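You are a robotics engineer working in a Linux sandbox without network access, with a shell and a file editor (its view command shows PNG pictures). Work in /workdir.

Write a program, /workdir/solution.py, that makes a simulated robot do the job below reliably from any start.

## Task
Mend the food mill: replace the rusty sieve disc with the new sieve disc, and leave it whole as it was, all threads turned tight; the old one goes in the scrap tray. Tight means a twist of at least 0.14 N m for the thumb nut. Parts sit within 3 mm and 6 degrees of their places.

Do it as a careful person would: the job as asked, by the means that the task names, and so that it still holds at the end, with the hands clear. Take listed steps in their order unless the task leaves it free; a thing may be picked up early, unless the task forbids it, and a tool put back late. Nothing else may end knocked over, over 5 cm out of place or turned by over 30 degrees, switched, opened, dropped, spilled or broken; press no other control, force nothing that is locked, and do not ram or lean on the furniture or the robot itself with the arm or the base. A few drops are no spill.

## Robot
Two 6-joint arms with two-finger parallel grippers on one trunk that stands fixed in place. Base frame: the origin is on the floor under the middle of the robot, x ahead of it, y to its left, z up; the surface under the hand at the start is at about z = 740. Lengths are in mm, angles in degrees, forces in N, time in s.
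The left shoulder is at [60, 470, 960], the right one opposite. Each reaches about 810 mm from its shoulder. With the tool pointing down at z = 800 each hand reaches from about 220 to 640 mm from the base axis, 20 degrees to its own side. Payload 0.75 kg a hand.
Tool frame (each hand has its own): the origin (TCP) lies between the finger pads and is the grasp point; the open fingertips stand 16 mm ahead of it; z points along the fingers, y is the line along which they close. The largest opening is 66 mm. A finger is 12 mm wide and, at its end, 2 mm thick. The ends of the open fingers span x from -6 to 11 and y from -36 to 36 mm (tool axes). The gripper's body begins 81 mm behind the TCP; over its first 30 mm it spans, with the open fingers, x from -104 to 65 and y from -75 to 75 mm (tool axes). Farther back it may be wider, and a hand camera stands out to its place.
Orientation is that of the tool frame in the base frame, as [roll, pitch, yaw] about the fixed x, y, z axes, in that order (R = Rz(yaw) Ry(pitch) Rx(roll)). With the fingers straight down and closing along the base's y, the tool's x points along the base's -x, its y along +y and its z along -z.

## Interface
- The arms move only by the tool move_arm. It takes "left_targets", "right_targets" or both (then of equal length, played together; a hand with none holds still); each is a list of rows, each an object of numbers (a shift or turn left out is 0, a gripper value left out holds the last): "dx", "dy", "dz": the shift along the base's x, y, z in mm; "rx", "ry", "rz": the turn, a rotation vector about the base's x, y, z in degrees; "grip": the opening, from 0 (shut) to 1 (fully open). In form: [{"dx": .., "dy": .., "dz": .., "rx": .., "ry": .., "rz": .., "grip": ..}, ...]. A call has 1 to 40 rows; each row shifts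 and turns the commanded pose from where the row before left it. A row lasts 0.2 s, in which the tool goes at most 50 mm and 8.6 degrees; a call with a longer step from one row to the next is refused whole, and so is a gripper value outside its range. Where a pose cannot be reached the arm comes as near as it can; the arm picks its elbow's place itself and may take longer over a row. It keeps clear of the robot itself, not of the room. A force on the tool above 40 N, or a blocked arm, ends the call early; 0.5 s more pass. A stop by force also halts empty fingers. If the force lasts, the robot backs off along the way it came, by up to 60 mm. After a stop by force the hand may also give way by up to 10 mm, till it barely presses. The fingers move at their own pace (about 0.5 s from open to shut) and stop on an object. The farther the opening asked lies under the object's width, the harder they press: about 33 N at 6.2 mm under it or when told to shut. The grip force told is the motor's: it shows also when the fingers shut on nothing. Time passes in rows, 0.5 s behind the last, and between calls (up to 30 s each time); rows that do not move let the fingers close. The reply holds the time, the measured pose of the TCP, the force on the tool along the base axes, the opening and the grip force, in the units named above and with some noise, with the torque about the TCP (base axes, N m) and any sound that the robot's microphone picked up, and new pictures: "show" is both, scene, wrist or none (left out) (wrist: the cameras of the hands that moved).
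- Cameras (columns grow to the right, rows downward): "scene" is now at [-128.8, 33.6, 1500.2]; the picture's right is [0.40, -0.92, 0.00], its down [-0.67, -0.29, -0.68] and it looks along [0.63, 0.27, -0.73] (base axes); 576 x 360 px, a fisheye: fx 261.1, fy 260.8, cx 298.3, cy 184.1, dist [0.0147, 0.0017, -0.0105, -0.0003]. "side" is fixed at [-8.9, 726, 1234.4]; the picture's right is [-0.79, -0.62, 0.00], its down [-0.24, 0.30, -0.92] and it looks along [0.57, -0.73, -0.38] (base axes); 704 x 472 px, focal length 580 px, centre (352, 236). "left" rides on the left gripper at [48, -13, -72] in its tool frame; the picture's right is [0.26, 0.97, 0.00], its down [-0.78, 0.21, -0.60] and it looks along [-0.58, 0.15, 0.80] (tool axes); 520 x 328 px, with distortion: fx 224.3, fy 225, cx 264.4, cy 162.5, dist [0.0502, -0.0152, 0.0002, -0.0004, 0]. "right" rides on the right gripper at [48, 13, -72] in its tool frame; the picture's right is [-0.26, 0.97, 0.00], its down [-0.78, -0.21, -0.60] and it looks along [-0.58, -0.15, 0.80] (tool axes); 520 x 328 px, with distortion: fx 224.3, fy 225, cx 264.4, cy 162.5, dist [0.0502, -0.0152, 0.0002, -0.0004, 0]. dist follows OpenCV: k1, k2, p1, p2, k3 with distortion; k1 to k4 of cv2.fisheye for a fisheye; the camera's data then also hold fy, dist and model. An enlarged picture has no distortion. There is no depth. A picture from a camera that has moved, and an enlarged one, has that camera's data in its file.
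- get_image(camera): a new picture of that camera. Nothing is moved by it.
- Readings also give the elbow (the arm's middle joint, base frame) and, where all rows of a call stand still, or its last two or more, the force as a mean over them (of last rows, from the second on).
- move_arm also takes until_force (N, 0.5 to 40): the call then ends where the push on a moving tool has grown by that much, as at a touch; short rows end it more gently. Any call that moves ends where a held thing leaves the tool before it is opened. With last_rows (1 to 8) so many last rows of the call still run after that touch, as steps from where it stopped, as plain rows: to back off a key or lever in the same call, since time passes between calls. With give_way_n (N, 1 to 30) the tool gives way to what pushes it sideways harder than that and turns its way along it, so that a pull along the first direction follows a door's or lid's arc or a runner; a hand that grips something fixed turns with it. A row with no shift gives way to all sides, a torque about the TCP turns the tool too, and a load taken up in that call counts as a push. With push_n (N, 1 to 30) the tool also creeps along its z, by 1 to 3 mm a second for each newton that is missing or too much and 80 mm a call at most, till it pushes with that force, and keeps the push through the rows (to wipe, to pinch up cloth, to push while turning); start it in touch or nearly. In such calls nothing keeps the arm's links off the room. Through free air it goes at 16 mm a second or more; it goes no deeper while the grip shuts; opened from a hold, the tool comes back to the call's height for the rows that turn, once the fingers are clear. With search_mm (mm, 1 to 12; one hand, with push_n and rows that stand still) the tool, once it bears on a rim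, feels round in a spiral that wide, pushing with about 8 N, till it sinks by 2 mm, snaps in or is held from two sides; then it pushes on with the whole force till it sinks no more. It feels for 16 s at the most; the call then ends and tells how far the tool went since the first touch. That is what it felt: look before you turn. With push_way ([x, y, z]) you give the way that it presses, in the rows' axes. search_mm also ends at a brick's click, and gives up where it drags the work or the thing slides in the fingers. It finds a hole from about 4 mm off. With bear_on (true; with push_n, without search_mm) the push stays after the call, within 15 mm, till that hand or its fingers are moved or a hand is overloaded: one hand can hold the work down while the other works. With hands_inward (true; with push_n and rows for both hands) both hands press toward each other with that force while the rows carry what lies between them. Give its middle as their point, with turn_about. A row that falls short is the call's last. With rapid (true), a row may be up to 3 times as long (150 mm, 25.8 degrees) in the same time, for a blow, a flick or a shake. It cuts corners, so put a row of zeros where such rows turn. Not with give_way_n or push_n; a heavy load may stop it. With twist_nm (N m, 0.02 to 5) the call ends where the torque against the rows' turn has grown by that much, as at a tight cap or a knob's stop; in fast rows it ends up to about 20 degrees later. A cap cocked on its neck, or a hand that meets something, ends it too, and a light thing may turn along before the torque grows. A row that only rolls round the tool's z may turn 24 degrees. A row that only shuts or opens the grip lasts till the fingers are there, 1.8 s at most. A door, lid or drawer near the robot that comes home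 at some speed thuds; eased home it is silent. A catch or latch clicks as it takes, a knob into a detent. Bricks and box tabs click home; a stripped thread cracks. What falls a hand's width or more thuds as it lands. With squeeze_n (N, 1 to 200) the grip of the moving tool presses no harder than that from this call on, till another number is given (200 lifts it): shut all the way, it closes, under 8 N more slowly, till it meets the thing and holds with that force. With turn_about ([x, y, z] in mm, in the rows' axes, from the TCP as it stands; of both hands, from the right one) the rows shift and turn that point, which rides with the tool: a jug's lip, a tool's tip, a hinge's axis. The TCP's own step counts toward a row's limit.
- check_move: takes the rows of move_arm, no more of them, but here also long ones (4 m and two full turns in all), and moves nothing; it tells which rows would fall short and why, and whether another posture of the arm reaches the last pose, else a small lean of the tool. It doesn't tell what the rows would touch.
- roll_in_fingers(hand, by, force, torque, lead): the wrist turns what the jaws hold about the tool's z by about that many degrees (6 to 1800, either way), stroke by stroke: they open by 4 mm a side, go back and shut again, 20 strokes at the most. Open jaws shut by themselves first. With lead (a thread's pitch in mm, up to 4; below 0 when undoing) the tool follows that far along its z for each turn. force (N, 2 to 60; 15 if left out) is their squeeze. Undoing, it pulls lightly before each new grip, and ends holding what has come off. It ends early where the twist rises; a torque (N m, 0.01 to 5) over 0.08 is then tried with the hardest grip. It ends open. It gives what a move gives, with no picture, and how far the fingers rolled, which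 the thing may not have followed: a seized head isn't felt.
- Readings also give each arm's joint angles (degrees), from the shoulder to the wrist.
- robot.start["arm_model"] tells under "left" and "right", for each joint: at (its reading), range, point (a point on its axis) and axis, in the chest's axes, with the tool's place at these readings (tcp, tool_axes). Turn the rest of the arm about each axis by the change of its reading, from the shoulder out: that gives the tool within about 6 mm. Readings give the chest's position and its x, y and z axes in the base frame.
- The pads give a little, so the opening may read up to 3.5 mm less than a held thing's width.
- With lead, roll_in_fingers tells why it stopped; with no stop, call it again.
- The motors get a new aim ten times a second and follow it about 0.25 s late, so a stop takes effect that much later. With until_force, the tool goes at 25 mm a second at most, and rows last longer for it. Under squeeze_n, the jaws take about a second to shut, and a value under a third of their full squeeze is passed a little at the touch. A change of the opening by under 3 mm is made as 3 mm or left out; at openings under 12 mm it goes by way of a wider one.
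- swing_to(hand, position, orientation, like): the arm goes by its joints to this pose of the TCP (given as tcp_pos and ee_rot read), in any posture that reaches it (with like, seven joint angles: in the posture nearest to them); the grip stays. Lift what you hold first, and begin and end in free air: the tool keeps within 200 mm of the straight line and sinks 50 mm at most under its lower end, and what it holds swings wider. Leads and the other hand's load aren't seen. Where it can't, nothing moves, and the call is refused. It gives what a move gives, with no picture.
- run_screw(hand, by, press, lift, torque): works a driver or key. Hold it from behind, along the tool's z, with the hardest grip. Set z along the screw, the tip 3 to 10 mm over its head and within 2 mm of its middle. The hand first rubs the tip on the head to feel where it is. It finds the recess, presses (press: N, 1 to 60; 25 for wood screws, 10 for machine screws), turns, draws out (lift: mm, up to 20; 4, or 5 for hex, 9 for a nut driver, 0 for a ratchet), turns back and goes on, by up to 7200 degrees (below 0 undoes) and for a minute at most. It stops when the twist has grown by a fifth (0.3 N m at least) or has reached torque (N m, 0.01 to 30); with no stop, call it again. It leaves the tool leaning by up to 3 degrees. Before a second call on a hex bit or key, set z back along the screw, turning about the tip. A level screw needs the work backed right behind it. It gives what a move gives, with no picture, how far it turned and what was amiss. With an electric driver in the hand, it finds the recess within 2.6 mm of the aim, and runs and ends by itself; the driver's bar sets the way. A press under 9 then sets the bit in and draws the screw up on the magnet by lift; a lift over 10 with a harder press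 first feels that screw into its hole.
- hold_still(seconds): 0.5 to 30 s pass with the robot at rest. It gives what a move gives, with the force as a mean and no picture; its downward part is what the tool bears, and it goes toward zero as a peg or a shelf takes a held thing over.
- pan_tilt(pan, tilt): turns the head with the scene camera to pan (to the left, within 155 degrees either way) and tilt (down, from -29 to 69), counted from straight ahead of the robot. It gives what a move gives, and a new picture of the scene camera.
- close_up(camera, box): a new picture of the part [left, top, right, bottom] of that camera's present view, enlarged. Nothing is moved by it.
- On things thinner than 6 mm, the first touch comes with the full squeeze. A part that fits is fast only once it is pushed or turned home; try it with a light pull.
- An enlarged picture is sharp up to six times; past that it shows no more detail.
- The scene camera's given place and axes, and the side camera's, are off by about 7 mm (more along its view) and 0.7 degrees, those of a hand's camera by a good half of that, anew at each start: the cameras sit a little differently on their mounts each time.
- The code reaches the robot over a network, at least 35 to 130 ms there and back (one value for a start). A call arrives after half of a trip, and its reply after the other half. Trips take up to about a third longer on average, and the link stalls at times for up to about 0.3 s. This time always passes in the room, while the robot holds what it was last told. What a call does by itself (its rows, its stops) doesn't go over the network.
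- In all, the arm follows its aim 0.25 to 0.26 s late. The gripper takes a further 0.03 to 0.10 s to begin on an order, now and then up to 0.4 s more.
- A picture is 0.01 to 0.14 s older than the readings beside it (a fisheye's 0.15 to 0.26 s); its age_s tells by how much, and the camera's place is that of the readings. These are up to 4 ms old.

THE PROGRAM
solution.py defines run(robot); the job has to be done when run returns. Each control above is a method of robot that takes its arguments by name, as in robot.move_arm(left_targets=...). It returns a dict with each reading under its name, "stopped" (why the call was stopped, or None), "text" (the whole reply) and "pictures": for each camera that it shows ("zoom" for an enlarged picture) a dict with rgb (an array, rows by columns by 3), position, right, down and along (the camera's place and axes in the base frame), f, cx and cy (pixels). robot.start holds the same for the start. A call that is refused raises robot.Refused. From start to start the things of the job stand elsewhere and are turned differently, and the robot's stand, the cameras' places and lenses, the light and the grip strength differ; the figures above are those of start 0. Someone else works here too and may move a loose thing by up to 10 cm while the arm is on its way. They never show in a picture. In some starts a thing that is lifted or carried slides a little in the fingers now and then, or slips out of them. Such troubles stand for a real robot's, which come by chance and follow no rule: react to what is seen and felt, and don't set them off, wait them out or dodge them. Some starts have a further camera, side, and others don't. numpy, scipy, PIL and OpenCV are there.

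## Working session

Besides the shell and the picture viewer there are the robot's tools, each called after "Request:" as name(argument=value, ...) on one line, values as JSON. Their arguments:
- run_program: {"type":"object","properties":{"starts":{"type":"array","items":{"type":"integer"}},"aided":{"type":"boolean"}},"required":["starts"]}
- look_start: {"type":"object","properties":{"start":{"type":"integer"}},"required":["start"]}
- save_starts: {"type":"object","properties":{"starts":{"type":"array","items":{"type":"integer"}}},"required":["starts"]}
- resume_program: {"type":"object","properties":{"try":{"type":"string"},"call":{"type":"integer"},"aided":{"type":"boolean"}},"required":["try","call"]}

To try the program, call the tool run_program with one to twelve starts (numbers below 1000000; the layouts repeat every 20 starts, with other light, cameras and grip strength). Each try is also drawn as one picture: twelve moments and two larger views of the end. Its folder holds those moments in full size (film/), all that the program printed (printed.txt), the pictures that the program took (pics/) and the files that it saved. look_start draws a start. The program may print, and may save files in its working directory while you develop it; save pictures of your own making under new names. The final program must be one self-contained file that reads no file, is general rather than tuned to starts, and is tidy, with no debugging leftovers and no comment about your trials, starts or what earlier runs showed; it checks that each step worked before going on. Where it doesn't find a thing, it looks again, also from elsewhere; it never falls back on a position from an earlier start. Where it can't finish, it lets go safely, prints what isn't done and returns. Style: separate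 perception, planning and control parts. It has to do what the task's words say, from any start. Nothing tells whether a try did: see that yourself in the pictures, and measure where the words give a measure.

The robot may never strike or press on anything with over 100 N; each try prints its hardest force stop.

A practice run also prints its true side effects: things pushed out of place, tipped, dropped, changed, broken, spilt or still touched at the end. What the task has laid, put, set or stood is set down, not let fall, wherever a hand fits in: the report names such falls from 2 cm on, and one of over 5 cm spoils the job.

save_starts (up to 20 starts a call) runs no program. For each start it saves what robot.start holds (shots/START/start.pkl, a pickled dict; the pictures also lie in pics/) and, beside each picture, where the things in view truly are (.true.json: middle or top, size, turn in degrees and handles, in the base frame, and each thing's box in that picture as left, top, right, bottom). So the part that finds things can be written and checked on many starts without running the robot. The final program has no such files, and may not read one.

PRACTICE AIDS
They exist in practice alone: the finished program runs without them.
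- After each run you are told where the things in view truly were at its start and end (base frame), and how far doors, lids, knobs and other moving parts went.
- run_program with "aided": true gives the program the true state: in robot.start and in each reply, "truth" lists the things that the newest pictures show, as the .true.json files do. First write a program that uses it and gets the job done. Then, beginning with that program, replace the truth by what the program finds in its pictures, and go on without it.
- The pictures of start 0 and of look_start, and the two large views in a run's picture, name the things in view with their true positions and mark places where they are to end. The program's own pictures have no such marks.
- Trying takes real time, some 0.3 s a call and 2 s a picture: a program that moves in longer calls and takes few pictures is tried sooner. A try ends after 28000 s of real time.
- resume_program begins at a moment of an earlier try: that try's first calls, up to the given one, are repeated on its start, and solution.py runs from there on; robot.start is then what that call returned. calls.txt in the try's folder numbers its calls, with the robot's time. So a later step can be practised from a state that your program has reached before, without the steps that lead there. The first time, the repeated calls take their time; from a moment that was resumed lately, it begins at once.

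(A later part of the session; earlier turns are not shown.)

```bash
cd /workdir; cat src/b_shape.py
```

```text
# =============================================================================
# Shapes: things as sets of convex solids
# =============================================================================

RIM, SHOULDER, TIP = 92.0, 145.5, 162.8     # the bowl's rim; where the spindle's thread begins and ends
TRAY_FLOOR = 4.0
KNOB, KNOB_WIDTH = (57, 0, 28), 21.6        # the crank's knob, in the crank's frame


class Solid:
    """A convex body, with points along its edges. A hollow one is open at the top."""

    def __init__(self, corners, step=3.0, hollow=False):
        hull = ConvexHull(corners)
        self.corners = hull.points[hull.vertices]
        self.planes = np.unique(hull.equations.round(4), axis=0)
        self.hollow = hollow
        normals, self.samples = hull.equations[:, :3], []
        for face, (triangle, neighbours) in enumerate(zip(hull.simplices, hull.neighbors)):
            for k, other in enumerate(neighbours):
                if other > face and normals[face] @ normals[other] < 0.9999:
                    a, b = hull.points[np.delete(triangle, k)]
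                    count = int(np.linalg.norm(b - a) / step) + 1
                    self.samples += [[a + (b - a) * (i + 0.5) / count, (b - a) / count,
                                      normals[face], normals[other]] for i in range(count)]

    def depth(self, points):
        """How far the points lie inside; negative outside."""
        return -(points @ self.planes[:, :3].T + self.planes[:, 3]).max(-1)

    def hides(self, eye, points, margin):
        """Whether the solid, grown by the margin, lies between the eye and each point."""
        near = points @ self.planes[:, :3].T + self.planes[:, 3] - margin
        far = self.planes[:, :3] @ eye + self.planes[:, 3] - margin
        crossing = near / np.where(near == far, 1e-9, near - far)
        enters = np.where(near > 0, np.where(far > 0, 2.0, crossing), 0.0).max(1)
        leaves = np.where((far > 0) & (near <= 0), crossing, 1.0)
        hidden = enters < leaves.min(1)
        if self.hollow:
            hidden &= (enters > 0) | (self.planes[leaves.argmin(1), 2] < 0.99)
        return hidden


def lathe(*profile, at=(0, 0), sides=24, **options):
    """A solid of revolution from (radius, height) pairs."""
    circle = np.array([heading(a) for a in np.arange(sides) * 360 / sides])
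    return Solid(np.vstack([circle * r + (*at, z) for r, z in profile]), **options)


def box(xs, ys, zs):
    return np.array([(x, y, z) for x in xs for y in ys for z in zs], float)


def lattice(low, high, spacing):
    """Points evenly spread through a box."""
    axes = [np.arange(a + (b - a) % spacing / 2, b + 1e-6, spacing) for a, b in zip(low, high)]
    return np.stack(np.meshgrid(*axes, indexing="ij"), -1).reshape(-1, 3)


def hoop(radius, height):
    return np.array([radius * heading(a) + height * UP for a in np.linspace(0, 360, int(1.6 * radius))])


def ring(radius, height, **options):
    """A circle on a flat top, or on the foot, such as the edge of a bore."""
    return lathe((radius, height + (0.02 if height else -0.02)), (0, height), **options)


class Shape:
    """A rigid thing in its own frame.

    Its marks hide nothing, its blanks show no edges, and its lining is further points to keep clear of.
    """

    def __init__(self, *solids, marks=(), blanks=(), lining=()):
        self.solids = (*solids, *blanks)
        samples = np.array([sample for solid in (*solids, *marks) for sample in solid.samples])
        self.points, self.spans, self.normals = samples[:, 0], samples[:, 1], samples[:, 2:]
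        self.sharp = (self.normals[:, 0] * self.normals[:, 1]).sum(1) < 0.6
        self.corners = np.vstack([solid.corners for solid in self.solids])
        self.skin = np.vstack([[sample[0] for solid in self.solids for sample in solid.samples], *lining])

    def layer(self, least, most, spacing=3.0):
        """Points on a lattice that lie between two depths inside; negative depths lie outside."""
        points = lattice(self.corners.min(0) + min(least, 0), self.corners.max(0) - min(least, 0), spacing)
        depths = np.max([solid.depth(points) for solid in self.solids], axis=0)
        return points[(depths > least) & (depths < most)]

    def hides(self, eye, points, margin=-0.1):
        hidden = np.zeros(len(points), bool)
        for solid in self.solids:
            hidden[~hidden] = solid.hides(eye, points[~hidden], margin)
        return hidden

    def edges(self, eye):
        """The edge points that an eye sees: place, outward way across, way along, and length."""
        rays = unit(self.points - eye)
        facing = np.einsum("nij,nj->ni", self.normals, rays) < 0
        seen = (facing[:, 0] != facing[:, 1]) | (facing.all(1) & self.sharp)
        seen[seen] = ~self.hides(eye, self.points[seen])
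        across = np.cross(self.spans[seen], rays[seen])
        across *= np.where((across * self.normals[seen].sum(1)).sum(1) < 0, -1, 1)[:, None]
        return self.points[seen], unit(across), unit(self.spans[seen]), np.linalg.norm(across, axis=1)


class Space:
    """The room that some bodies leave, over the bench."""

    def __init__(self, bodies):
        self.points = np.vstack([np.empty((0, 3))] + [carry(at, shape.skin) for shape, at in bodies])

    def room(self, bodies, most=20.0, floor=BENCH):
        """The least gap round some further bodies, as far as it matters."""
        least = most
        for shape, at in bodies:
            least = min(least, carry(at, shape.corners)[:, 2].min() - floor)
            local = carry(inverse(at), self.points)
            local = local[((local > shape.corners.min(0) - most) & (local < shape.corners.max(0) + most)).all(1)]
            if len(local):
                least = min(least, -max(solid.depth(local).max() for solid in shape.solids))
        return least


def finger(side):
    """One finger, with its tip's inner face in the plane y = 0."""
    return Shape(Solid(np.vstack([box((-2, 9), (0, 2), (16,)), box((-27, 28), (3, 27), (-42,)),
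                                  box((-20, 20), (5, 27), (-74,))]) * (1, side, 1)))


OPEN = 66.0                         # the gripper's largest opening
PAD = np.array([1.0, 0.0, 10.0])    # where the pads take a hub, in the tool frame
FINGERS = {side: finger(side) for side in (-1, 1)}
PALM = Shape(Solid(box((-21, 21), (-75, 75), (-96, -74))),
             Solid(box((-39, 28), (-26, 26), (-132, -85))),
             Solid(np.vstack([box((-118, -40), (-25, 25), (-118, -136)), box((-107,), (-25, 25), (-95,))])),
             Solid(np.vstack([box((21, 65), (-24, 24), (-80, -90)), box((55,), (-24, 24), (-69,))])),
             lathe((42, -132), (42, -225), sides=8))


# The robot's deck, and the columns of its arms.
BODY = Shape(Solid(box((0, 165), (-620, 620), (BENCH, 840)), 10),
             lining=[lattice((0, -620, 840), (165, 620, 840), 25),
                     *[hoop(80, height)[::4] + (60, y, 0) for y in (-470, 470) for height in range(860, 1000, 20)]])


def hand_at(tool, opening):
    """The shapes and poses of a hand: both fingers, then the palm."""
    return [(shape, tool @ pose((0, side * opening / 2, 0))) for side, shape in FINGERS.items()] + [(PALM, tool)]


def inner_radius(height):
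    """The radius of the bowl's inside."""
    return 83.85 - 0.536 * (RIM - height)


HANDLE = Solid(np.vstack([box((-193, -111), (-11.2, 11.2), (68, 79)), box((-190, -114), (-8.2, 8.2), (65, 82))]), 5)


def bowl_shape():
    peg = np.vstack([box((89.5, 99), (13.6, 19.5), (92, 100.2)), box((92.5, 96), (15.6, 17.5), (103.3,))])
    return Shape(lathe((4, 30), (4, SHOULDER), sides=16),
                 lathe((2.8, SHOULDER), (2.8, TIP - 0.9), (2.05, TIP), sides=16),
                 HANDLE, *[Solid(peg * (x, y, 1), 5) for x in (1, -1) for y in (1, -1)],
                 *[lathe((7.6, 0), (7.6, 7.3), at=88 * heading(a)[:2], sides=12) for a in (90, 210, 330)],
                 marks=[ring(radius, RIM, sides=72, step=9) for radius in (83.85, 88.55)],
                 blanks=[lathe((53, 26), (88.4, RIM), sides=36, step=8, hollow=True),
                         *[Solid(box((88 * x, 102 * x), (-20, 20), (88, RIM))) for x in (1, -1)],
                         *[Solid(box((55, 91), (-3, 3), (4, 30)) @ turn((0, 0, -a)), 8) for a in (90, 210, 330)]],
                 lining=[hoop(inner_radius(height), height) for height in np.arange(RIM, 33, -4)])


def tray_shape():
    def square(half, corner, *heights):
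        return np.vstack([box((-half, half), (corner - half, half - corner), heights),
                          box((corner - half, half - corner), (-half, half), heights)])
    return Shape(Solid(np.vstack([square(73, 8, 0), square(75, 8, 25)]), 6, hollow=True),
                 marks=[Solid(square(71, 6, 25, 25.02), 6)])


def leaflet_shape():
    def stand(xs):
        return np.vstack([box(xs, (-96, 96), (0,)), box(xs, (58,), (265,))])
    return Shape(Solid(stand((-210, 210)), 10), blanks=[Solid(stand((x, x + 20)), 10) for x in range(-190, 190, 40)])


def disc_shape():
    return Shape(lathe((53.1, 0), (53.1, 3.1), sides=48, step=8), lathe((10.1, 3.1), (10.1, 26.3)),
                 marks=[ring(5, 26.3)], lining=[hoop(radius, 3.1) for radius in range(14, 54, 4)])


def paddle_shape():
    blade = np.vstack([box((12.6, 51), (-2, 2), (0.5, 10.1)), box((12.6, 26.5), (-2, 2), (29.2,))])
    return Shape(lathe((9.1, 22.7), (9.1, 87.7)), *[Solid(blade @ turn((0, 0, a))) for a in (0, 120, 240)],
                 marks=[ring(5.1, 87.7)])


def bridge_shape():
    return Shape(lathe((15.95, 0), (15.95, 21.9)),
                 *[Solid(box((14.5 * x, 100.6 * x), (-12.75, 12.75), (0.5, 6)), 5) for x in (1, -1)],
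                 marks=[ring(10, 21.9)])


def crank_shape():
    return Shape(lathe((11.8, 0), (11.8, 20.5)), Solid(box((10, 65.5), (-6.6, 6.6), (0.6, 5.1))),
                 lathe((6.5, 5.1), (10.8, 17.2), (10.8, 34), (9.6, 36.8), (7.5, 38), at=KNOB[:2]),
                 marks=[ring(4.8, 20.5), ring(4.8, 0)])


def nut_shape():
    return Shape(lathe((14.95, 5.6), (14.95, 15.7)), lathe((7.6, 0), (8.8, 1.2), (8.8, 5.6)),
                 marks=[ring(3.7, 15.7), ring(3.7, 0)])


class Thing:
    """Something of the job: what it is like, and where it was last seen.

    Its frame lies on its axis at its foot. It looks the same after a turn by its period (0: any
    turn). A part of the mill has a seat (the height of its foot in the mill), and a hub of some
    width that the pads take at the height of its grip; a fallen one may also be taken at its other
    holds. Its bore begins at some height, and has to get past the steps of the spindle.
    """

    def __init__(self, name, shape, colour, period, seat=0, grip=0, width=0, holds=(), bore=0, rest=0,
                 passes=(TIP, SHOULDER)):
        self.name, self.shape, self.colour, self.period = name, shape, colour, period
        self.seat, self.grip, self.width, self.bore, self.rest = seat, grip, width, bore, rest
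        self.gates = [height - seat - bore for height in passes]
        self.height = shape.corners[:, 2].max()
        self.radius = np.linalg.norm(shape.corners[:, :2], axis=1).max()
        self.holds = [(0, 0, grip), *holds]
        self.middle = shape.corners.mean(0)
        self.core = shape.layer(0.5, np.inf, 2.0) if seat else None
        self.pose = None
        self.missing = False                # it has to be looked for
        self.in_mill = False                # it is on the spindle
        self.astray = False                 # it lies loose in or on the bowl
        self.yaw_in_mill = 0.0
        self.mishaps = 0

    @property
    def placed(self):
        return self.shape, self.pose

    @property
    def outline(self):
        return carry(self.pose, self.shape.corners)
```

```bash
cd /workdir; for d in runs/03[0-9]_* runs/04[0-8]_*; do n=$(grep -c "INJECT" $d/log.txt 2>/dev/null); [ "$n" = "0" ] || continue; x=$(grep -E "^ *[0-9]+  !! " $d/log.txt | cut -c1-90 | sed 's/  */ /g' | tr '\n' ';'); e=$(grep -E "DONE|FAILED" $d/log.txt | tail -1 | cut -c1-60); echo "$(basename $d) $x $e"; done | cut -c1-260
```

```text
030_start1  
031_start1 1143 !! screw_on Lost [the food mill is not where it was]; 
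032_start2  332 !! install Dropped [the new disc is not where it was]; 348 !! install Lost [the new disc is not where it was]; 
032_start3  
032_start4  195 !! remove Dropped [the crank is not where it was]; 213 !! remove Trouble [the crank has fallen so that it can't be taken];  213  FAILED take out the crank the crank has fallen so that
032_start5  
032_start6  
032_start7  
032_start8  392 !! install Lost [the paddle is not where it was]; 
032_start9  68 !! unscrew Trouble [the left arm can't reach its goal];   68  FAILED take off the thumb nut the left arm can't reach
033_start10  
033_start11  
033_start12  
033_start13  
033_start14  
033_start9  
034_start0  291 !! scrap Dropped [the rusty disc is not where it was]; 330 !! recover Trouble [the rusty disc is nowhere to be seen]; 367 !! recover Trouble [the rusty disc is nowhere to be seen]; 386 !! rescue Trouble [the rusty disc has fallen so that it can
034_start1  
034_start10  
034_start11  
034_start12  227 !! remove Dropped [the crank is not where it was]; 340 !! scrap Dropped [the rusty disc is not where it was]; 628 !! install Lost [the crank is not where it was]; 
034_start13  
034_start4  255 !! scrap Lost [the food mill is not where it was]; 263 !! scrap Lost [the food mill is not where it was]; 271 !! scrap Lost [the food mill is not where it was]; 279 !! scrap Lost [the food mill is not where it was]; 287 !! scrap Lost [the food 
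034_start9  244 !! remove Stuck [the thumb nut is not where it was]; 
035_start0  
037_start14  375 !! rescue ValueError [];     try: job.mend(); print('DONE')
038_start0  
039_start0  337 !! scrap Lost [the rusty disc is not where it was]; 
039_start12  
039_start15  335 !! install Lost [the new disc is not where it was]; 
039_start2  308 !! scrap Lost [the rusty disc is not where it was]; 
039_start21  
039_start23  501 !! install Lost [the food mill is not where it was]; 
039_start25  
039_start26  
039_start27  317 !! scrap Trouble [there is no clear way for the left arm]; 317 !! empty_hands Trouble [there is no clear way for the left arm]; 317 !! empty_hands Trouble [there is no clear way for the left arm];     job.due=due; print('FAILED',e,[w for w,*_ 
039_start28  296 !! scrap Trouble [there is no clear way for the right arm]; 
039_start29  284 !! remove Lost [the food mill is not where it was]; 
039_start4  747 !! check Trouble [there is no clear way for the left arm]; 747 !! empty_hands Trouble [there is no clear way for the left arm]; 747 !! empty_hands Trouble [there is no clear way for the left arm];     job.due=due; print('FAILED',e,[w for w,*_ i
040_start41  
040_start44  
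040_start45  
040_start46  457 !! install Dropped [the new disc is not where it was]; 658 !! install Dropped [the new disc is not where it was]; 934 !! install Dropped [the new disc is not where it was]; 
040_start47  
040_start50  
040_start51  688 !! install Lost [the thumb nut is not where it was]; 
040_start52  316 !! scrap Lost [the rusty disc is not where it was]; 390 !! install Lost [the new disc is not where it was]; 501 !! install Lost [the food mill is not where it was]; 656 !! install Lost [the bridge is not where it was]; 
041_start43  
041_start46  314 !! scrap Lost [the rusty disc is not where it was]; 
041_start48  
041_start49  261 !! remove Stuck [the thumb nut is not where it was]; 611 !! install Dropped [the bridge is not where it was]; 837 !! tighten Lost [the thumb nut is not where it was]; 
041_start52  326 !! install Lost [the new disc is not where it was]; 
041_start53  328 !! scrap Lost [the rusty disc is not where it was]; 
041_start54  
041_start55  581 !! install Lost [the crank is not where it was]; 
042_start49  
043_start49  
044_start43  
045_start42  406 !! install Lost [the paddle is not where it was]; 
045_start56  344 !! install Lost [the new disc is not where it was]; 
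045_start57  578 !! install Lost [the thumb nut is not where it was]; 
045_start58  289 !! scrap Lost [the rusty disc is not where it was]; 
045_start59  464 !! install Lost [the bridge is not where it was]; 
045_start60  97 !! survey Trouble [the scrap tray is nowhere to be seen]; 193 !! survey Trouble [the scrap tray is nowhere to be seen]; 293 !! survey Trouble [the scrap tray is nowhere to be seen]; 393 !! survey Trouble [the scrap tray is nowhere to be seen]; 
045_start63  
045_start69  
046_start41  
046_start42  
046_start44  
046_start45  
046_start46  
046_start47  
046_start48  
046_start50  
046_start51  
046_start60  
047_start60  
047_start61  
047_start64  307 !! install Lost [the new disc is not where it was]; 
047_start65  
047_start67  321 !! scrap Dropped [the rusty disc is not where it was]; 
047_start70  330 !! scrap Dropped [the rusty disc is not where it was]; 
047_start71  450 !! install Lost [the bridge is not where it was]; 
047_start89  465 !! install Dropped [the new disc is not where it was]; 
048_start72  
048_start73  
048_start74  
048_start75  
048_start76  
048_start77  
048_start78  
048_start79  
```

```bash
cd /workdir; cat src/f_arm.py src/g_team.py
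```

```text
# =============================================================================
# Control: the arms
# =============================================================================

class Arm:
    """Drives one arm to true poses, making up for the sag and friction of its joints."""

    SAG = np.array([0, 1.45, 0.5, 2.5, 2.5, 0])                 # for a lever of 500 mm
    FRICTION = np.array([0.14, 0.2, 0.37, 0.1, 0.22, 0.18])     # how far a joint trails its aim
    LOADED_FRICTION = np.array([0, 1.0, 0, 0, 0, 0])            # more for a lever of 500 mm
    LEARNING = np.array([0.2, 0.4, 0.2, 0.2, 0.2, 0.2])
    GIVE = np.array([0.35, 0.3, 0.3, 1.0, 1.0, 0])              # for a torque of 1 N m
    SKEW = 0.3                                                  # how much a push downward also draws inward
    NOISE = np.array([0.02, 0.03, 0.04, 0.08, 0.08, 0.1])       # errors not worth a move

    def __init__(self, robot, side):
        self.robot, self.side = robot, side
        self.chain = Chain(robot.start, side)
        self.load = self.grasp = None       # the part that it holds, and the tool's pose on it
        self.take(robot.start)
        self.aim = self.q.copy()            # the joints of the commanded pose
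        self.aim_known = False
        self.bias = np.zeros(6)             # added to the aim while the hand presses
        self.trim = np.zeros(6)             # the sag that the model leaves unexplained
        self.focus = np.zeros(3)            # the point, in the tool frame, that has to be exact

    def take(self, reply):
        """Takes the readings from a reply."""
        side = self.side
        self.reply = reply
        self.opening = reply[side + "_width"]
        self.force = np.array(reply[side + "_force"])
        self.torque = np.array(reply[side + "_wrist_torque"])
        read = pose(reply[side + "_tcp_pos"],
                    Rotation.from_euler("xyz", reply[side + "_ee_rot"], degrees=True).as_matrix())
        self.q = self.chain.fused(np.array(reply[side + "_joint angles"])[Chain.JOINTS], read)
        if self.load:
            self.load.pose = self.tool @ inverse(self.grasp)
        return reply

    @property
    def tool(self):
        return self.chain.true_pose(self.q)

    @property
    def camera(self):
        return self.tool @ self.chain.mount()

    def bodies(self, tool):
        """The shapes and poses of the hand and its load, were the tool at this pose."""
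        return hand_at(tool, self.opening) + ([(self.load.shape, tool @ inverse(self.grasp))] if self.load else [])

    def spine(self, q):
        """Points from the elbow to the fingers."""
        tool, points, _ = self.chain.forward(q)
        wrist = carry(tool, (0, 0, -200))
        return np.vstack([np.linspace(points[2], wrist, 8), np.linspace(wrist, tool[:3, 3], 6)])

    def swing(self, q):
        """Lets the robot go to a posture, which makes its commanded pose known."""
        read = self.chain.read_pose(q)
        angles = Rotation.from_matrix(read[:3, :3]).as_euler("xyz", degrees=True)
        self.take(self.robot.swing_to(hand=self.side, position=read[:3, 3].tolist(),
                                      orientation=angles.tolist(), like=np.insert(q, 2, 0).tolist()))
        self.aim, self.aim_known = q.copy(), True

    def send(self, rows, **options):
        """Plays rows; False if the robot stopped them and set its aim where it stood."""
        for first in range(0, len(rows), 40):
            self.take(self.robot.move_arm(**{self.side + "_targets": rows[first:first + 40]}, **options))
            stopped = self.reply["stopped"] or "hand out of reach" in self.reply["text"]
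            if stopped:
                self.bias = np.zeros(6)
                self.aim, self.aim_known = self.aim_for(self.q), False
            if self.load and (self.opening < self.load.width - 5 or "left the tool" in str(stopped)):
                part, self.load = self.load, None
                raise Dropped(part)
            if stopped:
                return False
        return True

    def rows_to(self, aim):
        """Rows that bring the commanded pose to these joints."""
        step = difference(self.chain.read_pose(self.aim), self.chain.read_pose(aim))
        rolls = np.abs(aim - self.aim)[:5].max() < 0.01
        count = int(max(np.linalg.norm(step[:3]) / 48, np.linalg.norm(step[3:]) / (23.5 if rolls else 8.4))) + 1
        self.aim = aim
        return [dict(zip(("dx", "dy", "dz", "rx", "ry", "rz"), map(float, step / count)))] * count

    def aim_for(self, q, way=0.0):
        """The aim that brings the joints to q from the given ways, or rests them there."""
        tool, points, axes = self.chain.forward(q)
        lever = -np.cross(axes, carry(tool, (0, 0, -120)) - points)[:, 2] / 500
        lead = way * (self.FRICTION + self.LOADED_FRICTION * np.abs(lever))
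        return q - self.SAG * lever - self.trim + self.bias + lead

    def follow(self, path, free=True, **options):
        """Moves through a list of joint readings; False if the robot stopped on the way."""
        if free and not self.aim_known:
            self.swing(self.aim_for(self.q))
        rows, last = [], self.q
        for q in path:
            way = np.clip((q - last) * len(path) / self.NOISE, -1, 1).astype(int)
            if not rows and len(path) > 1:
                rows += self.rows_to(self.aim_for(last, way))
            rows += self.rows_to(self.aim_for(q, way))
            last = q
        rows += [{}] * 3 + self.rows_to(self.aim_for(last))
        if not self.send(rows, **options):
            return False
        if free:
            self.trim += self.LEARNING * np.abs(way) * np.clip(self.q - last, -0.8, 0.8)
        return True

    def line(self, target, step):
        """Joint readings along the straight way to a true pose."""
        start, path, q = self.tool, [], self.q
        way = difference(start, target)
        count = int(max(np.linalg.norm(way[:3]) / step, np.linalg.norm(way[3:]) / min(7, step / 2))) + 1
        for i in range(1, count + 1):
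            q = self.chain.true_joints(displaced(start, way * i / count), q)
            if q is None:
                raise Trouble(f"the {self.side} arm can't reach its goal")
            path.append(q)
        return path

    def error(self, target):
        """Shift of the focus and turn of the tool that are left to a true pose."""
        focus = pose(self.focus)
        return difference(self.tool @ focus, target @ focus)

    def correction(self, target, allowed):
        """Joint readings for a pose nearby. The shoulder, which sticks most, moves only if it has to."""
        tool, jacobian = self.chain.jacobian(self.q)
        jacobian[:3] += np.radians(np.cross(jacobian[3:].T, tool[:3, :3] @ self.focus)).T
        jacobian, error = jacobian / allowed[:, None], self.error(target) / allowed
        for used in ([1, 0, 1, 1, 1, 1], [1] * 6):
            terms = jacobian * used
            step = np.linalg.solve(terms.T @ terms + 0.1 * np.eye(6), terms.T @ error)
            if np.linalg.norm(error - terms @ step) < 0.7:
                break
        return self.q + step * 3 / max(np.abs(step).max(), 3)

    def settle(self, target, across=0.6, height=1.5, angle=0.7, tries=6):
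        """Corrects the pose until it is on the target; gives the error in parts of what is allowed."""
        allowed = np.array([across, across, height, angle, angle, angle])
        for attempt in range(tries + 1):
            left = max(np.linalg.norm(part) for part in np.split(self.error(target) / allowed, [2, 3]))
            if left < 1 or attempt == tries:
                break
            self.follow([self.correction(target, allowed)])
        return left

    def slide(self, target, step=25.0, **within):
        """Goes straight to a true pose."""
        self.follow(self.line(target, step))
        return self.settle(target, **within)

    def lower(self, target, past=8.0, step=7.0):
        """Goes down to a pose, and past it, until something bears; gives the height that is left."""
        above = -self.error(target)[2]
        while True:
            height = max(above - step, -past)
            self.follow(self.line(raised(target, height), step + 5), free=False)
            before, above = above, -self.error(target)[2]
            if before - above < 1.0 or (height == -past and above < 3 - past):
                break
        self.relax()
        return above

    def relax(self):
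        self.bias = np.zeros(6)
        self.send(self.rows_to(self.aim_for(self.q)))

    def press(self, force):
        """Bears straight down on what it holds, until the bias is taken away."""
        way = self.SKEW * heading(azimuth_of(self.tool[:3, 3] - self.chain.shoulder)) - UP
        newton = self.GIVE * np.degrees(way @ self.chain.jacobian(self.q)[1][:3]) / 1000
        asked = force
        for _ in range(4):
            self.bias = asked * newton
            if not self.send(self.rows_to(self.aim_for(self.q)) + [{}] * 2) or self.force[2] > force - 2:
                break
            asked += min(force - self.force[2], 0.4 * force)

    def grip(self, opening, squeeze=200):
        self.send([{"grip": float(np.clip(opening / OPEN, 0, 1))}], squeeze_n=squeeze)
        return self.opening

    def lens(self, q):
        """Where the hand's camera would look in a posture, and what the fingers would cover."""
        lens, tool = View(self.robot.start["pictures"][self.side]), self.chain.true_pose(q)
        lens.pose, lens.hands = tool @ self.chain.mount(), hand_at(tool, self.opening)[:2]
        return lens

    def look(self, points=None, margin=0.0):
        """A picture from the hand's camera, enlarged round the points if there are any."""
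        if points is None:
            reply = self.robot.get_image(camera=self.side)
            view = View(reply["pictures"][self.side])
        else:
            reply = self.robot.close_up(camera=self.side, box=box_round(self.lens(self.q), points, margin))
            view = View(reply["pictures"]["zoom"])
        view.side, view.q = self.side, self.q
        view.pose = self.chain.true_camera(self.q, view.read_pose)
        view.hands = hand_at(view.pose @ inverse(self.chain.mount()), self.opening)[:2]
        return view


def box_round(lens, points, margin):
    """The part of a camera's view that holds the points, with a margin in mm."""
    points = np.asarray(points, float).reshape(-1, 3)
    pixels = lens.project(points) + 0.5
    seen = pixels[:, 0] > -5e3
    size = np.array([lens.width, lens.height], float)
    if not seen.any():
        return [0.0, 0.0, *size.tolist()]
    rim = margin * lens.scale(points[seen]).max()
    low = np.clip(pixels[seen].min(0) - rim, 0, size)
    high = np.clip(pixels[seen].max(0) + rim, 0, size)
    half = np.maximum((high - low) / 2, size / 12)
    middle = np.clip((low + high) / 2, half, size - half)
    return np.r_[middle - half, middle + half].round(1).tolist()


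class Team:
    """Both arms, and their ways round the things and round each other."""

    def __init__(self, robot, scene):
        self.scene = scene
        self.arms = [Arm(robot, "right"), Arm(robot, "left")]

    def other(self, arm):
        return self.arms[arm is self.arms[0]]

    def holder(self, part):
        return next((arm for arm in self.arms if arm.load is part), None)

    def nearest_first(self, point):
        """Both arms, an empty one before a laden one."""
        return sorted(self.arms, key=lambda arm: (bool(arm.load), np.linalg.norm(arm.chain.shoulder - point)))

    def things(self, *left_out):
        """The room that the robot's body and the things on the bench leave."""
        return Space([(BODY, np.eye(4))] + self.scene.placed(*left_out, *(arm.load for arm in self.arms)))

    def gap(self, arm, q):
        """The room between an arm in a posture and the other one."""
        other = self.other(arm)
        return np.linalg.norm(arm.spine(q)[:, None] - other.spine(other.q), axis=2).min() - 155

    def way(self, arm, q):
        """A route to a posture, past the things and the other arm; or None."""
        other = self.other(arm)
        space = Space([(BODY, np.eye(4))] + self.scene.placed(arm.load, other.load) + other.bodies(other.tool))
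        margin = LEEWAY if arm.load else 18.0

        def room(joints):
            return min(space.room(arm.bodies(arm.chain.true_pose(joints)), margin), self.gap(arm, joints))
        return route(arm.chain, room, arm.q, q, margin) if self.gap(arm, q) > 15 else None

    def travel(self, arm, q):
        """Brings an arm to a posture; the other one makes way if it has to."""
        if q is None:
            raise Trouble(f"the {arm.side} arm can't reach its goal")
        path, other = self.way(arm, q), self.other(arm)
        if not path:
            if not self.way(other, resting_posture(other.chain)):
                self.retire(arm)
            self.retire(other)
            path = self.way(arm, q)
        self.go(arm, path)

    def go(self, arm, path):
        if not path:
            raise Trouble(f"there is no clear way for the {arm.side} arm")
        if not arm.follow(path):
            raise Trouble(f"the {arm.side} arm was stopped on its way")

    def retire(self, arm):
        if np.abs(arm.q - resting_posture(arm.chain)).max() > 3:
            self.go(arm, self.way(arm, resting_posture(arm.chain)))

    def rest(self):
        for arm in sorted(self.arms, key=lambda arm: not self.way(arm, resting_posture(arm.chain))):
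            self.retire(arm)
```

```bash
cd /workdir; cat src/*.py > solution.py; python -c "import ast;ast.parse(open('solution.py').read())"; awk 'length>120' solution.py | wc -l; head -40 solution.py
```

```text
0
import itertools

import cv2
import numpy as np
from scipy.spatial import ConvexHull
from scipy.spatial.transform import Rotation

# =============================================================================
# Geometry. Lengths in mm, angles in degrees, poses are 4 x 4 matrices.
# =============================================================================

BENCH = 740.0                       # height of the bench top
UP = np.array([0.0, 0.0, 1.0])


class Trouble(Exception):
    """A step that could not be done."""


class Lost(Trouble):
    """A thing is not where it was last seen."""

    def __init__(self, thing):
        super().__init__(f"the {thing.name} is not where it was")
        self.thing = thing


class Dropped(Lost):
    """A part has left the fingers."""


class Stuck(Lost):
    """A part does not come off, or does not go on."""


def turn(vector):
    """Rotation matrix of a rotation vector."""
    return cv2.Rodrigues(np.radians(np.asarray(vector, float)))[0]
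```

Request:
run_program(starts=[100,101,102,103,104,105,106,107])

```text
start 100: the program ran to its end; ended at 1564 s after 878 calls; force stops 0; side effects: none; picture: runs/050_start100/film.png
truly, at the start (base frame, mm): food mill bowl middle [439.0, -46.0, 821.0], turned -48.0 degrees; sieve disc middle [534.0, -342.0, 753.0], turned 177.0 degrees; mill paddle middle [475.0, -92.0, 821.0], turned -48.0 degrees; mill bridge middle [467.0, -84.0, 843.0], turned -48.0 degrees; mill crank middle [468.0, -112.0, 883.0], turned -88.0 degrees; thumb nut middle [467.0, -84.0, 894.0], turned -48.0 degrees; rusty sieve disc middle [467.0, -84.0, 786.0], turned -48.0 degrees; scrap tray top [525.0, 295.0, 744.0], turned -90.0 degrees
truly, at the end (base frame, mm): food mill bowl middle [441.0, -49.0, 821.0], turned -51.0 degrees; sieve disc middle [467.0, -87.0, 786.0], turned -169.0 degrees; mill paddle middle [474.0, -97.0, 821.0], turned -51.0 degrees; mill bridge middle [468.0, -89.0, 843.0], turned -51.0 degrees; mill crank middle [466.0, -116.0, 883.0], turned -90.0 degrees; thumb nut middle [467.0, -88.0, 894.0], turned 104.0 degrees; rusty sieve disc middle [528.0, 295.0, 757.0], turned 60.0 degrees; scrap tray top [525.0, 295.0, 744.0], turned -90.0 degrees; scrap tray middle [525.0, 295.0, 752.0], turned -90.0 degrees

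start 101: the program ran to its end; ended at 1366 s after 752 calls; force stops 0; side effects: none; picture: runs/050_start101/film.png
truly, at the start (base frame, mm): food mill bowl middle [381.0, 5.0, 821.0], turned -121.0 degrees; sieve disc middle [454.0, -295.0, 753.0], turned -134.0 degrees; mill paddle middle [347.0, -43.0, 821.0], turned -121.0 degrees; mill bridge middle [353.0, -33.0, 843.0], turned -121.0 degrees; mill crank middle [327.0, -42.0, 883.0], turned -161.0 degrees; thumb nut middle [353.0, -33.0, 894.0], turned -121.0 degrees; rusty sieve disc middle [353.0, -33.0, 786.0], turned -121.0 degrees; scrap tray top [475.0, 295.0, 744.0], turned -90.0 degrees; scrap tray middle [475.0, 295.0, 752.0], turned -90.0 degrees
truly, at the end (base frame, mm): food mill bowl middle [382.0, 4.0, 821.0], turned -122.0 degrees; sieve disc middle [354.0, -33.0, 786.0], turned -62.0 degrees; mill paddle middle [348.0, -43.0, 821.0], turned -120.0 degrees; mill bridge middle [353.0, -33.0, 843.0], turned -122.0 degrees; mill crank middle [327.0, -43.0, 883.0], turned -160.0 degrees; thumb nut middle [354.0, -33.0, 894.0], turned 62.0 degrees; rusty sieve disc middle [477.0, 294.0, 757.0], turned -133.0 degrees; scrap tray top [475.0, 295.0, 744.0], turned -90.0 degrees; scrap tray middle [475.0, 295.0, 752.0], turned -90.0 degrees

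start 102: the program ran to its end; ended at 1489 s after 798 calls; force stops 0; side effects: none; picture: runs/050_start102/film.png
truly, at the start (base frame, mm): food mill bowl middle [430.0, -99.0, 821.0], turned -128.0 degrees; sieve disc middle [537.0, -382.0, 753.0], turned 34.0 degrees; mill paddle middle [391.0, -142.0, 821.0], turned -128.0 degrees; mill bridge middle [398.0, -133.0, 843.0], turned -128.0 degrees; mill crank middle [370.0, -139.0, 883.0], turned -168.0 degrees; thumb nut middle [398.0, -133.0, 894.0], turned -128.0 degrees; rusty sieve disc middle [398.0, -133.0, 786.0], turned -128.0 degrees; scrap tray top [525.0, 245.0, 744.0], turned -90.0 degrees; scrap tray middle [525.0, 245.0, 752.0], turned -90.0 degrees
truly, at the end (base frame, mm): food mill bowl middle [429.0, -99.0, 821.0], turned -128.0 degrees; sieve disc middle [398.0, -133.0, 786.0], turned 71.0 degrees; mill paddle middle [391.0, -143.0, 821.0], turned -127.0 degrees; mill bridge middle [398.0, -132.0, 843.0], turned -128.0 degrees; mill crank middle [370.0, -140.0, 883.0], turned -168.0 degrees; thumb nut middle [397.0, -134.0, 894.0], turned 56.0 degrees; rusty sieve disc middle [527.0, 244.0, 757.0], turned 100.0 degrees; scrap tray top [525.0, 245.0, 744.0], turned -90.0 degrees; scrap tray middle [525.0, 245.0, 752.0], turned -90.0 degrees

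start 103: the program ran to its end; ended at 1389 s after 775 calls; force stops 0; side effects: none; picture: runs/050_start103/film.png
truly, at the start (base frame, mm): food mill bowl middle [392.0, -95.0, 821.0], turned -116.0 degrees; sieve disc middle [369.0, -344.0, 753.0], turned -85.0 degrees; mill paddle middle [363.0, -145.0, 821.0], turned -116.0 degrees; mill bridge middle [368.0, -135.0, 843.0], turned -116.0 degrees; mill crank middle [342.0, -147.0, 883.0], turned -156.0 degrees; thumb nut middle [368.0, -135.0, 894.0], turned -116.0 degrees; rusty sieve disc middle [368.0, -135.0, 786.0], turned -116.0 degrees; scrap tray top [525.0, 195.0, 744.0], turned -90.0 degrees; scrap tray middle [525.0, 195.0, 752.0], turned -90.0 degrees; leaflet middle [687.0, -173.0, 873.0], turned -91.0 degrees
truly, at the end (base frame, mm): food mill bowl middle [392.0, -98.0, 821.0], turned -118.0 degrees; sieve disc middle [367.0, -137.0, 786.0], turned 77.0 degrees; mill paddle middle [361.0, -147.0, 821.0], turned -119.0 degrees; mill bridge middle [367.0, -136.0, 843.0], turned -118.0 degrees; mill crank middle [341.0, -149.0, 883.0], turned -156.0 degrees; thumb nut middle [367.0, -137.0, 894.0], turned -26.0 degrees; rusty sieve disc middle [527.0, 192.0, 757.0], turned -144.0 degrees; scrap tray top [525.0, 195.0, 744.0], turned -90.0 degrees; scrap tray middle [525.0, 195.0, 752.0], turned -90.0 degrees

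start 104: the program ran to its end; ended at 1568 s after 821 calls; force stops 0; side effects: none; picture: runs/050_start104/film.png
truly, at the start (base frame, mm): food mill bowl middle [365.0, 0.0, 821.0], turned -65.0 degrees; sieve disc middle [475.0, -279.0, 753.0], turned -96.0 degrees; mill paddle middle [386.0, -54.0, 821.0], turned -65.0 degrees; mill bridge middle [381.0, -43.0, 843.0], turned -65.0 degrees; mill crank middle [374.0, -71.0, 883.0], turned -105.0 degrees; thumb nut middle [381.0, -43.0, 894.0], turned -65.0 degrees; rusty sieve disc middle [381.0, -43.0, 786.0], turned -65.0 degrees; scrap tray top [425.0, 295.0, 744.0], turned -90.0 degrees; scrap tray middle [425.0, 295.0, 752.0], turned -90.0 degrees; leaflet middle [645.0, 78.0, 873.0], turned -91.0 degrees
truly, at the end (base frame, mm): food mill bowl middle [368.0, 0.0, 821.0], turned -65.0 degrees; sieve disc middle [384.0, -44.0, 786.0], turned 172.0 degrees; mill paddle middle [388.0, -56.0, 821.0], turned -73.0 degrees; mill bridge middle [384.0, -45.0, 843.0], turned -65.0 degrees; mill crank middle [376.0, -72.0, 883.0], turned -104.0 degrees; thumb nut middle [384.0, -44.0, 894.0], turned 130.0 degrees; rusty sieve disc middle [426.0, 294.0, 757.0], turned 66.0 degrees; scrap tray top [425.0, 295.0, 744.0], turned -90.0 degrees; scrap tray middle [425.0, 295.0, 752.0], turned -90.0 degrees

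start 105: the program ran to its end; ended at 1482 s after 809 calls; force stops 0; side effects: none; picture: runs/050_start105/film.png
truly, at the start (base frame, mm): food mill bowl middle [439.0, -57.0, 821.0], turned -83.0 degrees; sieve disc middle [463.0, -291.0, 753.0], turned 3.0 degrees; mill paddle middle [442.0, -115.0, 821.0], turned -83.0 degrees; mill bridge middle [440.0, -103.0, 843.0], turned -83.0 degrees; mill crank middle [425.0, -127.0, 883.0], turned -123.0 degrees; thumb nut middle [440.0, -103.0, 894.0], turned -83.0 degrees; rusty sieve disc middle [440.0, -103.0, 786.0], turned -83.0 degrees; scrap tray top [575.0, 245.0, 744.0], turned -90.0 degrees; scrap tray middle [575.0, 245.0, 752.0], turned -90.0 degrees
truly, at the end (base frame, mm): food mill bowl middle [440.0, -59.0, 821.0], turned -85.0 degrees; sieve disc middle [441.0, -105.0, 786.0], turned -95.0 degrees; mill paddle middle [442.0, -117.0, 821.0], turned -84.0 degrees; mill bridge middle [440.0, -105.0, 843.0], turned -85.0 degrees; mill crank middle [424.0, -130.0, 883.0], turned -124.0 degrees; thumb nut middle [440.0, -106.0, 894.0], turned 6.0 degrees; rusty sieve disc middle [577.0, 243.0, 757.0], turned 9.0 degrees; scrap tray top [575.0, 245.0, 744.0], turned -90.0 degrees; scrap tray middle [575.0, 245.0, 752.0], turned -90.0 degrees

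start 106: the program ran to its end; ended at 1414 s after 765 calls; force stops 0; side effects: none; picture: runs/050_start106/film.png
truly, at the start (base frame, mm): food mill bowl middle [354.0, -102.0, 821.0], turned -61.0 degrees; sieve disc middle [320.0, -451.0, 753.0], turned -137.0 degrees; mill paddle middle [379.0, -155.0, 821.0], turned -61.0 degrees; mill bridge middle [373.0, -144.0, 843.0], turned -61.0 degrees; mill crank middle [368.0, -172.0, 883.0], turned -101.0 degrees; thumb nut middle [373.0, -144.0, 894.0], turned -61.0 degrees; rusty sieve disc middle [373.0, -144.0, 786.0], turned -61.0 degrees; scrap tray top [425.0, 195.0, 744.0], turned -90.0 degrees; scrap tray middle [425.0, 195.0, 752.0], turned -90.0 degrees; leaflet middle [683.0, -46.0, 873.0], turned -81.0 degrees
truly, at the end (base frame, mm): food mill bowl middle [355.0, -103.0, 821.0], turned -63.0 degrees; sieve disc middle [372.0, -146.0, 786.0], turned 82.0 degrees; mill paddle middle [377.0, -158.0, 821.0], turned -63.0 degrees; mill bridge middle [372.0, -147.0, 843.0], turned -63.0 degrees; mill crank middle [365.0, -174.0, 883.0], turned -106.0 degrees; thumb nut middle [372.0, -147.0, 894.0], turned -153.0 degrees; rusty sieve disc middle [427.0, 194.0, 757.0], turned 129.0 degrees; scrap tray top [425.0, 195.0, 744.0], turned -90.0 degrees; scrap tray middle [425.0, 195.0, 752.0], turned -90.0 degrees

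start 107: the program ran to its end; ended at 1422 s after 764 calls; force stops 0; side effects: none; picture: runs/050_start107/film.png
truly, at the start (base frame, mm): food mill bowl middle [381.0, -92.0, 821.0], turned -103.0 degrees; sieve disc middle [393.0, -417.0, 753.0], turned -165.0 degrees; mill paddle middle [365.0, -148.0, 821.0], turned -103.0 degrees; mill bridge middle [367.0, -136.0, 843.0], turned -103.0 degrees; mill crank middle [345.0, -154.0, 883.0], turned -142.0 degrees; thumb nut middle [367.0, -136.0, 894.0], turned -103.0 degrees; rusty sieve disc middle [367.0, -136.0, 786.0], turned -103.0 degrees; scrap tray top [425.0, 195.0, 744.0], turned -90.0 degrees; scrap tray middle [425.0, 195.0, 752.0], turned -90.0 degrees; leaflet middle [690.0, -67.0, 873.0], turned -90.0 degrees
truly, at the end (base frame, mm): food mill bowl middle [384.0, -90.0, 821.0], turned -103.0 degrees; sieve disc middle [369.0, -134.0, 786.0], turned -126.0 degrees; mill paddle middle [367.0, -147.0, 821.0], turned -102.0 degrees; mill bridge middle [369.0, -136.0, 843.0], turned -104.0 degrees; mill crank middle [347.0, -152.0, 883.0], turned -142.0 degrees; thumb nut middle [369.0, -135.0, 894.0], turned -64.0 degrees; rusty sieve disc middle [427.0, 193.0, 757.0], turned 59.0 degrees; scrap tray top [425.0, 195.0, 744.0], turned -90.0 degrees; scrap tray middle [425.0, 195.0, 752.0], turned -90.0 degrees
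```

```bash
cd /workdir; cat runs/050_start*/printed.txt; cat src/j_nut.py; ls runs/050_start104/ runs/050_start104/film; tail -5 runs/050_start104/calls.txt | cut -c1-200
```

```text
class NutDriver:
    """Turns the thumb nut stroke by stroke, bearing down on it so that the mill stays put."""

    PITCH = 1.0
    PRESS = 7.0                         # N; more where the nut is tight
    TIGHT = 0.28                        # N m

    def __init__(self, team, eyes, scene):
        self.team, self.eyes, self.scene, self.nut = team, eyes, scene, scene.nut
        self.arm = self.tilt = self.azimuths = None
        self.tight = False

    def plan(self):
        """Chooses the arm, and the sweep of its strokes."""
        top = raised(self.scene.seat(self.nut), self.nut.rest)
        options = [(*stroke_range(arm.chain, top), arm) for arm in self.team.nearest_first(top[:3, 3])]
        options = [option for option in options if option[1]]
        if not options:
            raise Trouble("no arm can turn the thumb nut")
        self.tilt, self.azimuths, self.arm = max(options, key=lambda option: len(option[1]) // 4 - option[0])

    def tool_at(self, azimuth):
        return stroke_pose(self.nut.pose, azimuth, self.tilt)

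    @property
    def azimuth(self):
        middle = np.mean(self.azimuths)
        return middle + wrap(azimuth_of(-self.arm.tool[:3, 0]) - middle)

    def measure(self, shift=4):
        """Sees from the hand where the mill is; gives the nut's height over its seat."""
        scene, nut = self.scene, self.nut
        view = self.eyes.look(self.arm, scene.bowl.outline, 0)
        scene.follow_mill([view], shift)
        nut.pose = raised(scene.seat(nut), scene.off_seat(nut)[1])
        if not scene.refit(nut, [view], np.diag([0.4, 0.4, shift, 0, 0, 0])[:3], least=0.25):
            raise Lost(nut)
        return scene.off_seat(nut)[1]

    def approach(self, azimuth):
        """Brings the open fingers round the nut."""
        arm = self.arm
        arm.focus = np.zeros(3)
        self.team.travel(arm, posture_over(arm.chain, self.tool_at(azimuth), 35))
        self.measure(8)
        arm.grip(self.nut.width + 12)
        arm.slide(raised(self.tool_at(azimuth), 15), 10, across=1.0, height=3, angle=1.0)
        arm.slide(self.tool_at(azimuth), 8, across=1.0, height=2, angle=1.0)

    def grasp(self, azimuth, firm):
        """Centres the fingers on the nut, shuts them and bears down."""
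        arm = self.arm
        arm.settle(self.tool_at(azimuth), across=0.5, height=1.2, angle=0.6)
        if abs(arm.grip(0, 30) - self.nut.width + 1) > 2.5:
            raise Lost(self.nut)
        arm.press(self.PRESS + 5 * firm)

    def turn_to(self, azimuth, step=23.0, **options):
        """Turns the hand, as it stands, about the spindle; False if the twist stopped it."""
        arm, path = self.arm, [self.arm.q]
        way, hub = azimuth - self.azimuth, pose(carry(arm.tool, (0, 0, PAD[2])))
        for by in np.linspace(0, way, int(abs(way) / step) + 2)[1:]:
            path.append(arm.chain.true_joints(hub @ upright(0, 0, 0, by) @ inverse(hub) @ arm.tool, path[-1])
                        if self.tilt else arm.q - by * np.eye(6)[5])
            if path[-1] is None:
                raise Trouble("the arm can't follow the thumb nut round")
        done = arm.follow(path[1:], free=False, **options)
        if not done and "torque" not in str(arm.reply["stopped"]):
            self.let_go()
            self.leave()
            raise Lost(self.scene.bowl)
        return done

    def stroke(self, end, **options):
        """Turns the nut briskly; False if the twist stopped it."""
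        return self.turn_to((self.azimuth + end) / 2, **options) and self.turn_to(end, **options)

    def let_go(self):
        self.arm.relax()
        self.arm.grip(self.nut.width + 12)

    def leave(self):
        self.arm.follow(straight(self.arm.chain, self.arm.q, 35 * UP))

    def unscrew(self):
        """Undoes the nut until it rises no more."""
        self.plan()
        self.tight = False
        start, end = self.azimuths[0], self.azimuths[-1]
        rise = self.PITCH * (end - start) / 360
        self.approach(start)
        heights = [self.measure()]
        while len(heights) < 3 or heights[-1] < 0.7 * self.nut.rest or heights[-1] - heights[-3] > 1.2 * rise:
            if len(heights) * rise > 2.5 * self.nut.rest:
                raise Trouble("the thumb nut doesn't come loose")
            firm = heights[-1] < 1.2 and heights[-1] - heights[0] < 0.5
            self.grasp(start, firm)
            if firm:
                self.turn_to(start + 40, 4)
            self.stroke(end)
            self.let_go()
            self.turn_to(start)
            heights.append(self.measure())
        self.leave()

    def creep(self, end):
        """Turns the nut on by little steps, while the fingers stay in place on it; True once it is tight."""
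        arm, lowest, twists = self.arm, self.arm.tool[2, 3] - 4, [0.0]
        while self.azimuth > end and arm.tool[2, 3] > lowest and len(twists) < 60:
            self.turn_to(self.azimuth - (2 if twists[-1] > self.TIGHT else 4 if twists[-1] > 0.1 else 12), 6)
            twists.append(arm.torque[2])
            if min(twists[-2:]) > self.TIGHT:
                return True
        return False

    def screw_on(self):
        """Runs the nut down its thread and turns it tight."""
        self.plan()
        start, end = self.azimuths[-1], self.azimuths[0]
        drop = self.PITCH * (start - end) / 360
        self.approach(start)
        checked = tight = False
        for _ in range(int(2.5 * self.nut.rest / drop)):
            careful = self.measure() < drop + 0.8 or checked
            self.grasp(start, careful)
            tight = careful and self.creep(end)
            checked = not careful and not self.stroke(end, twist_nm=0.2)
            self.let_go()
            if tight:
                break
            self.turn_to(start)
        self.tight = tight and self.measure() < 1.5
        self.leave()
runs/050_start104/:
calls.txt
film
film.png
pics
printed.txt
solution.py

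runs/050_start104/film:
00_0s.png
01_57s.png
02_115s.png
03_183s.png
04_256s.png
05_362s.png
06_566s.png
07_775s.png
08_955s.png
09_1105s.png
10_1362s.png
11_1568s.png
817 1552.0 s move_arm
818 1552.1 s close_up
819 1557.0 s move_arm
820 1557.1 s close_up
821 1567.9 s move_arm
```

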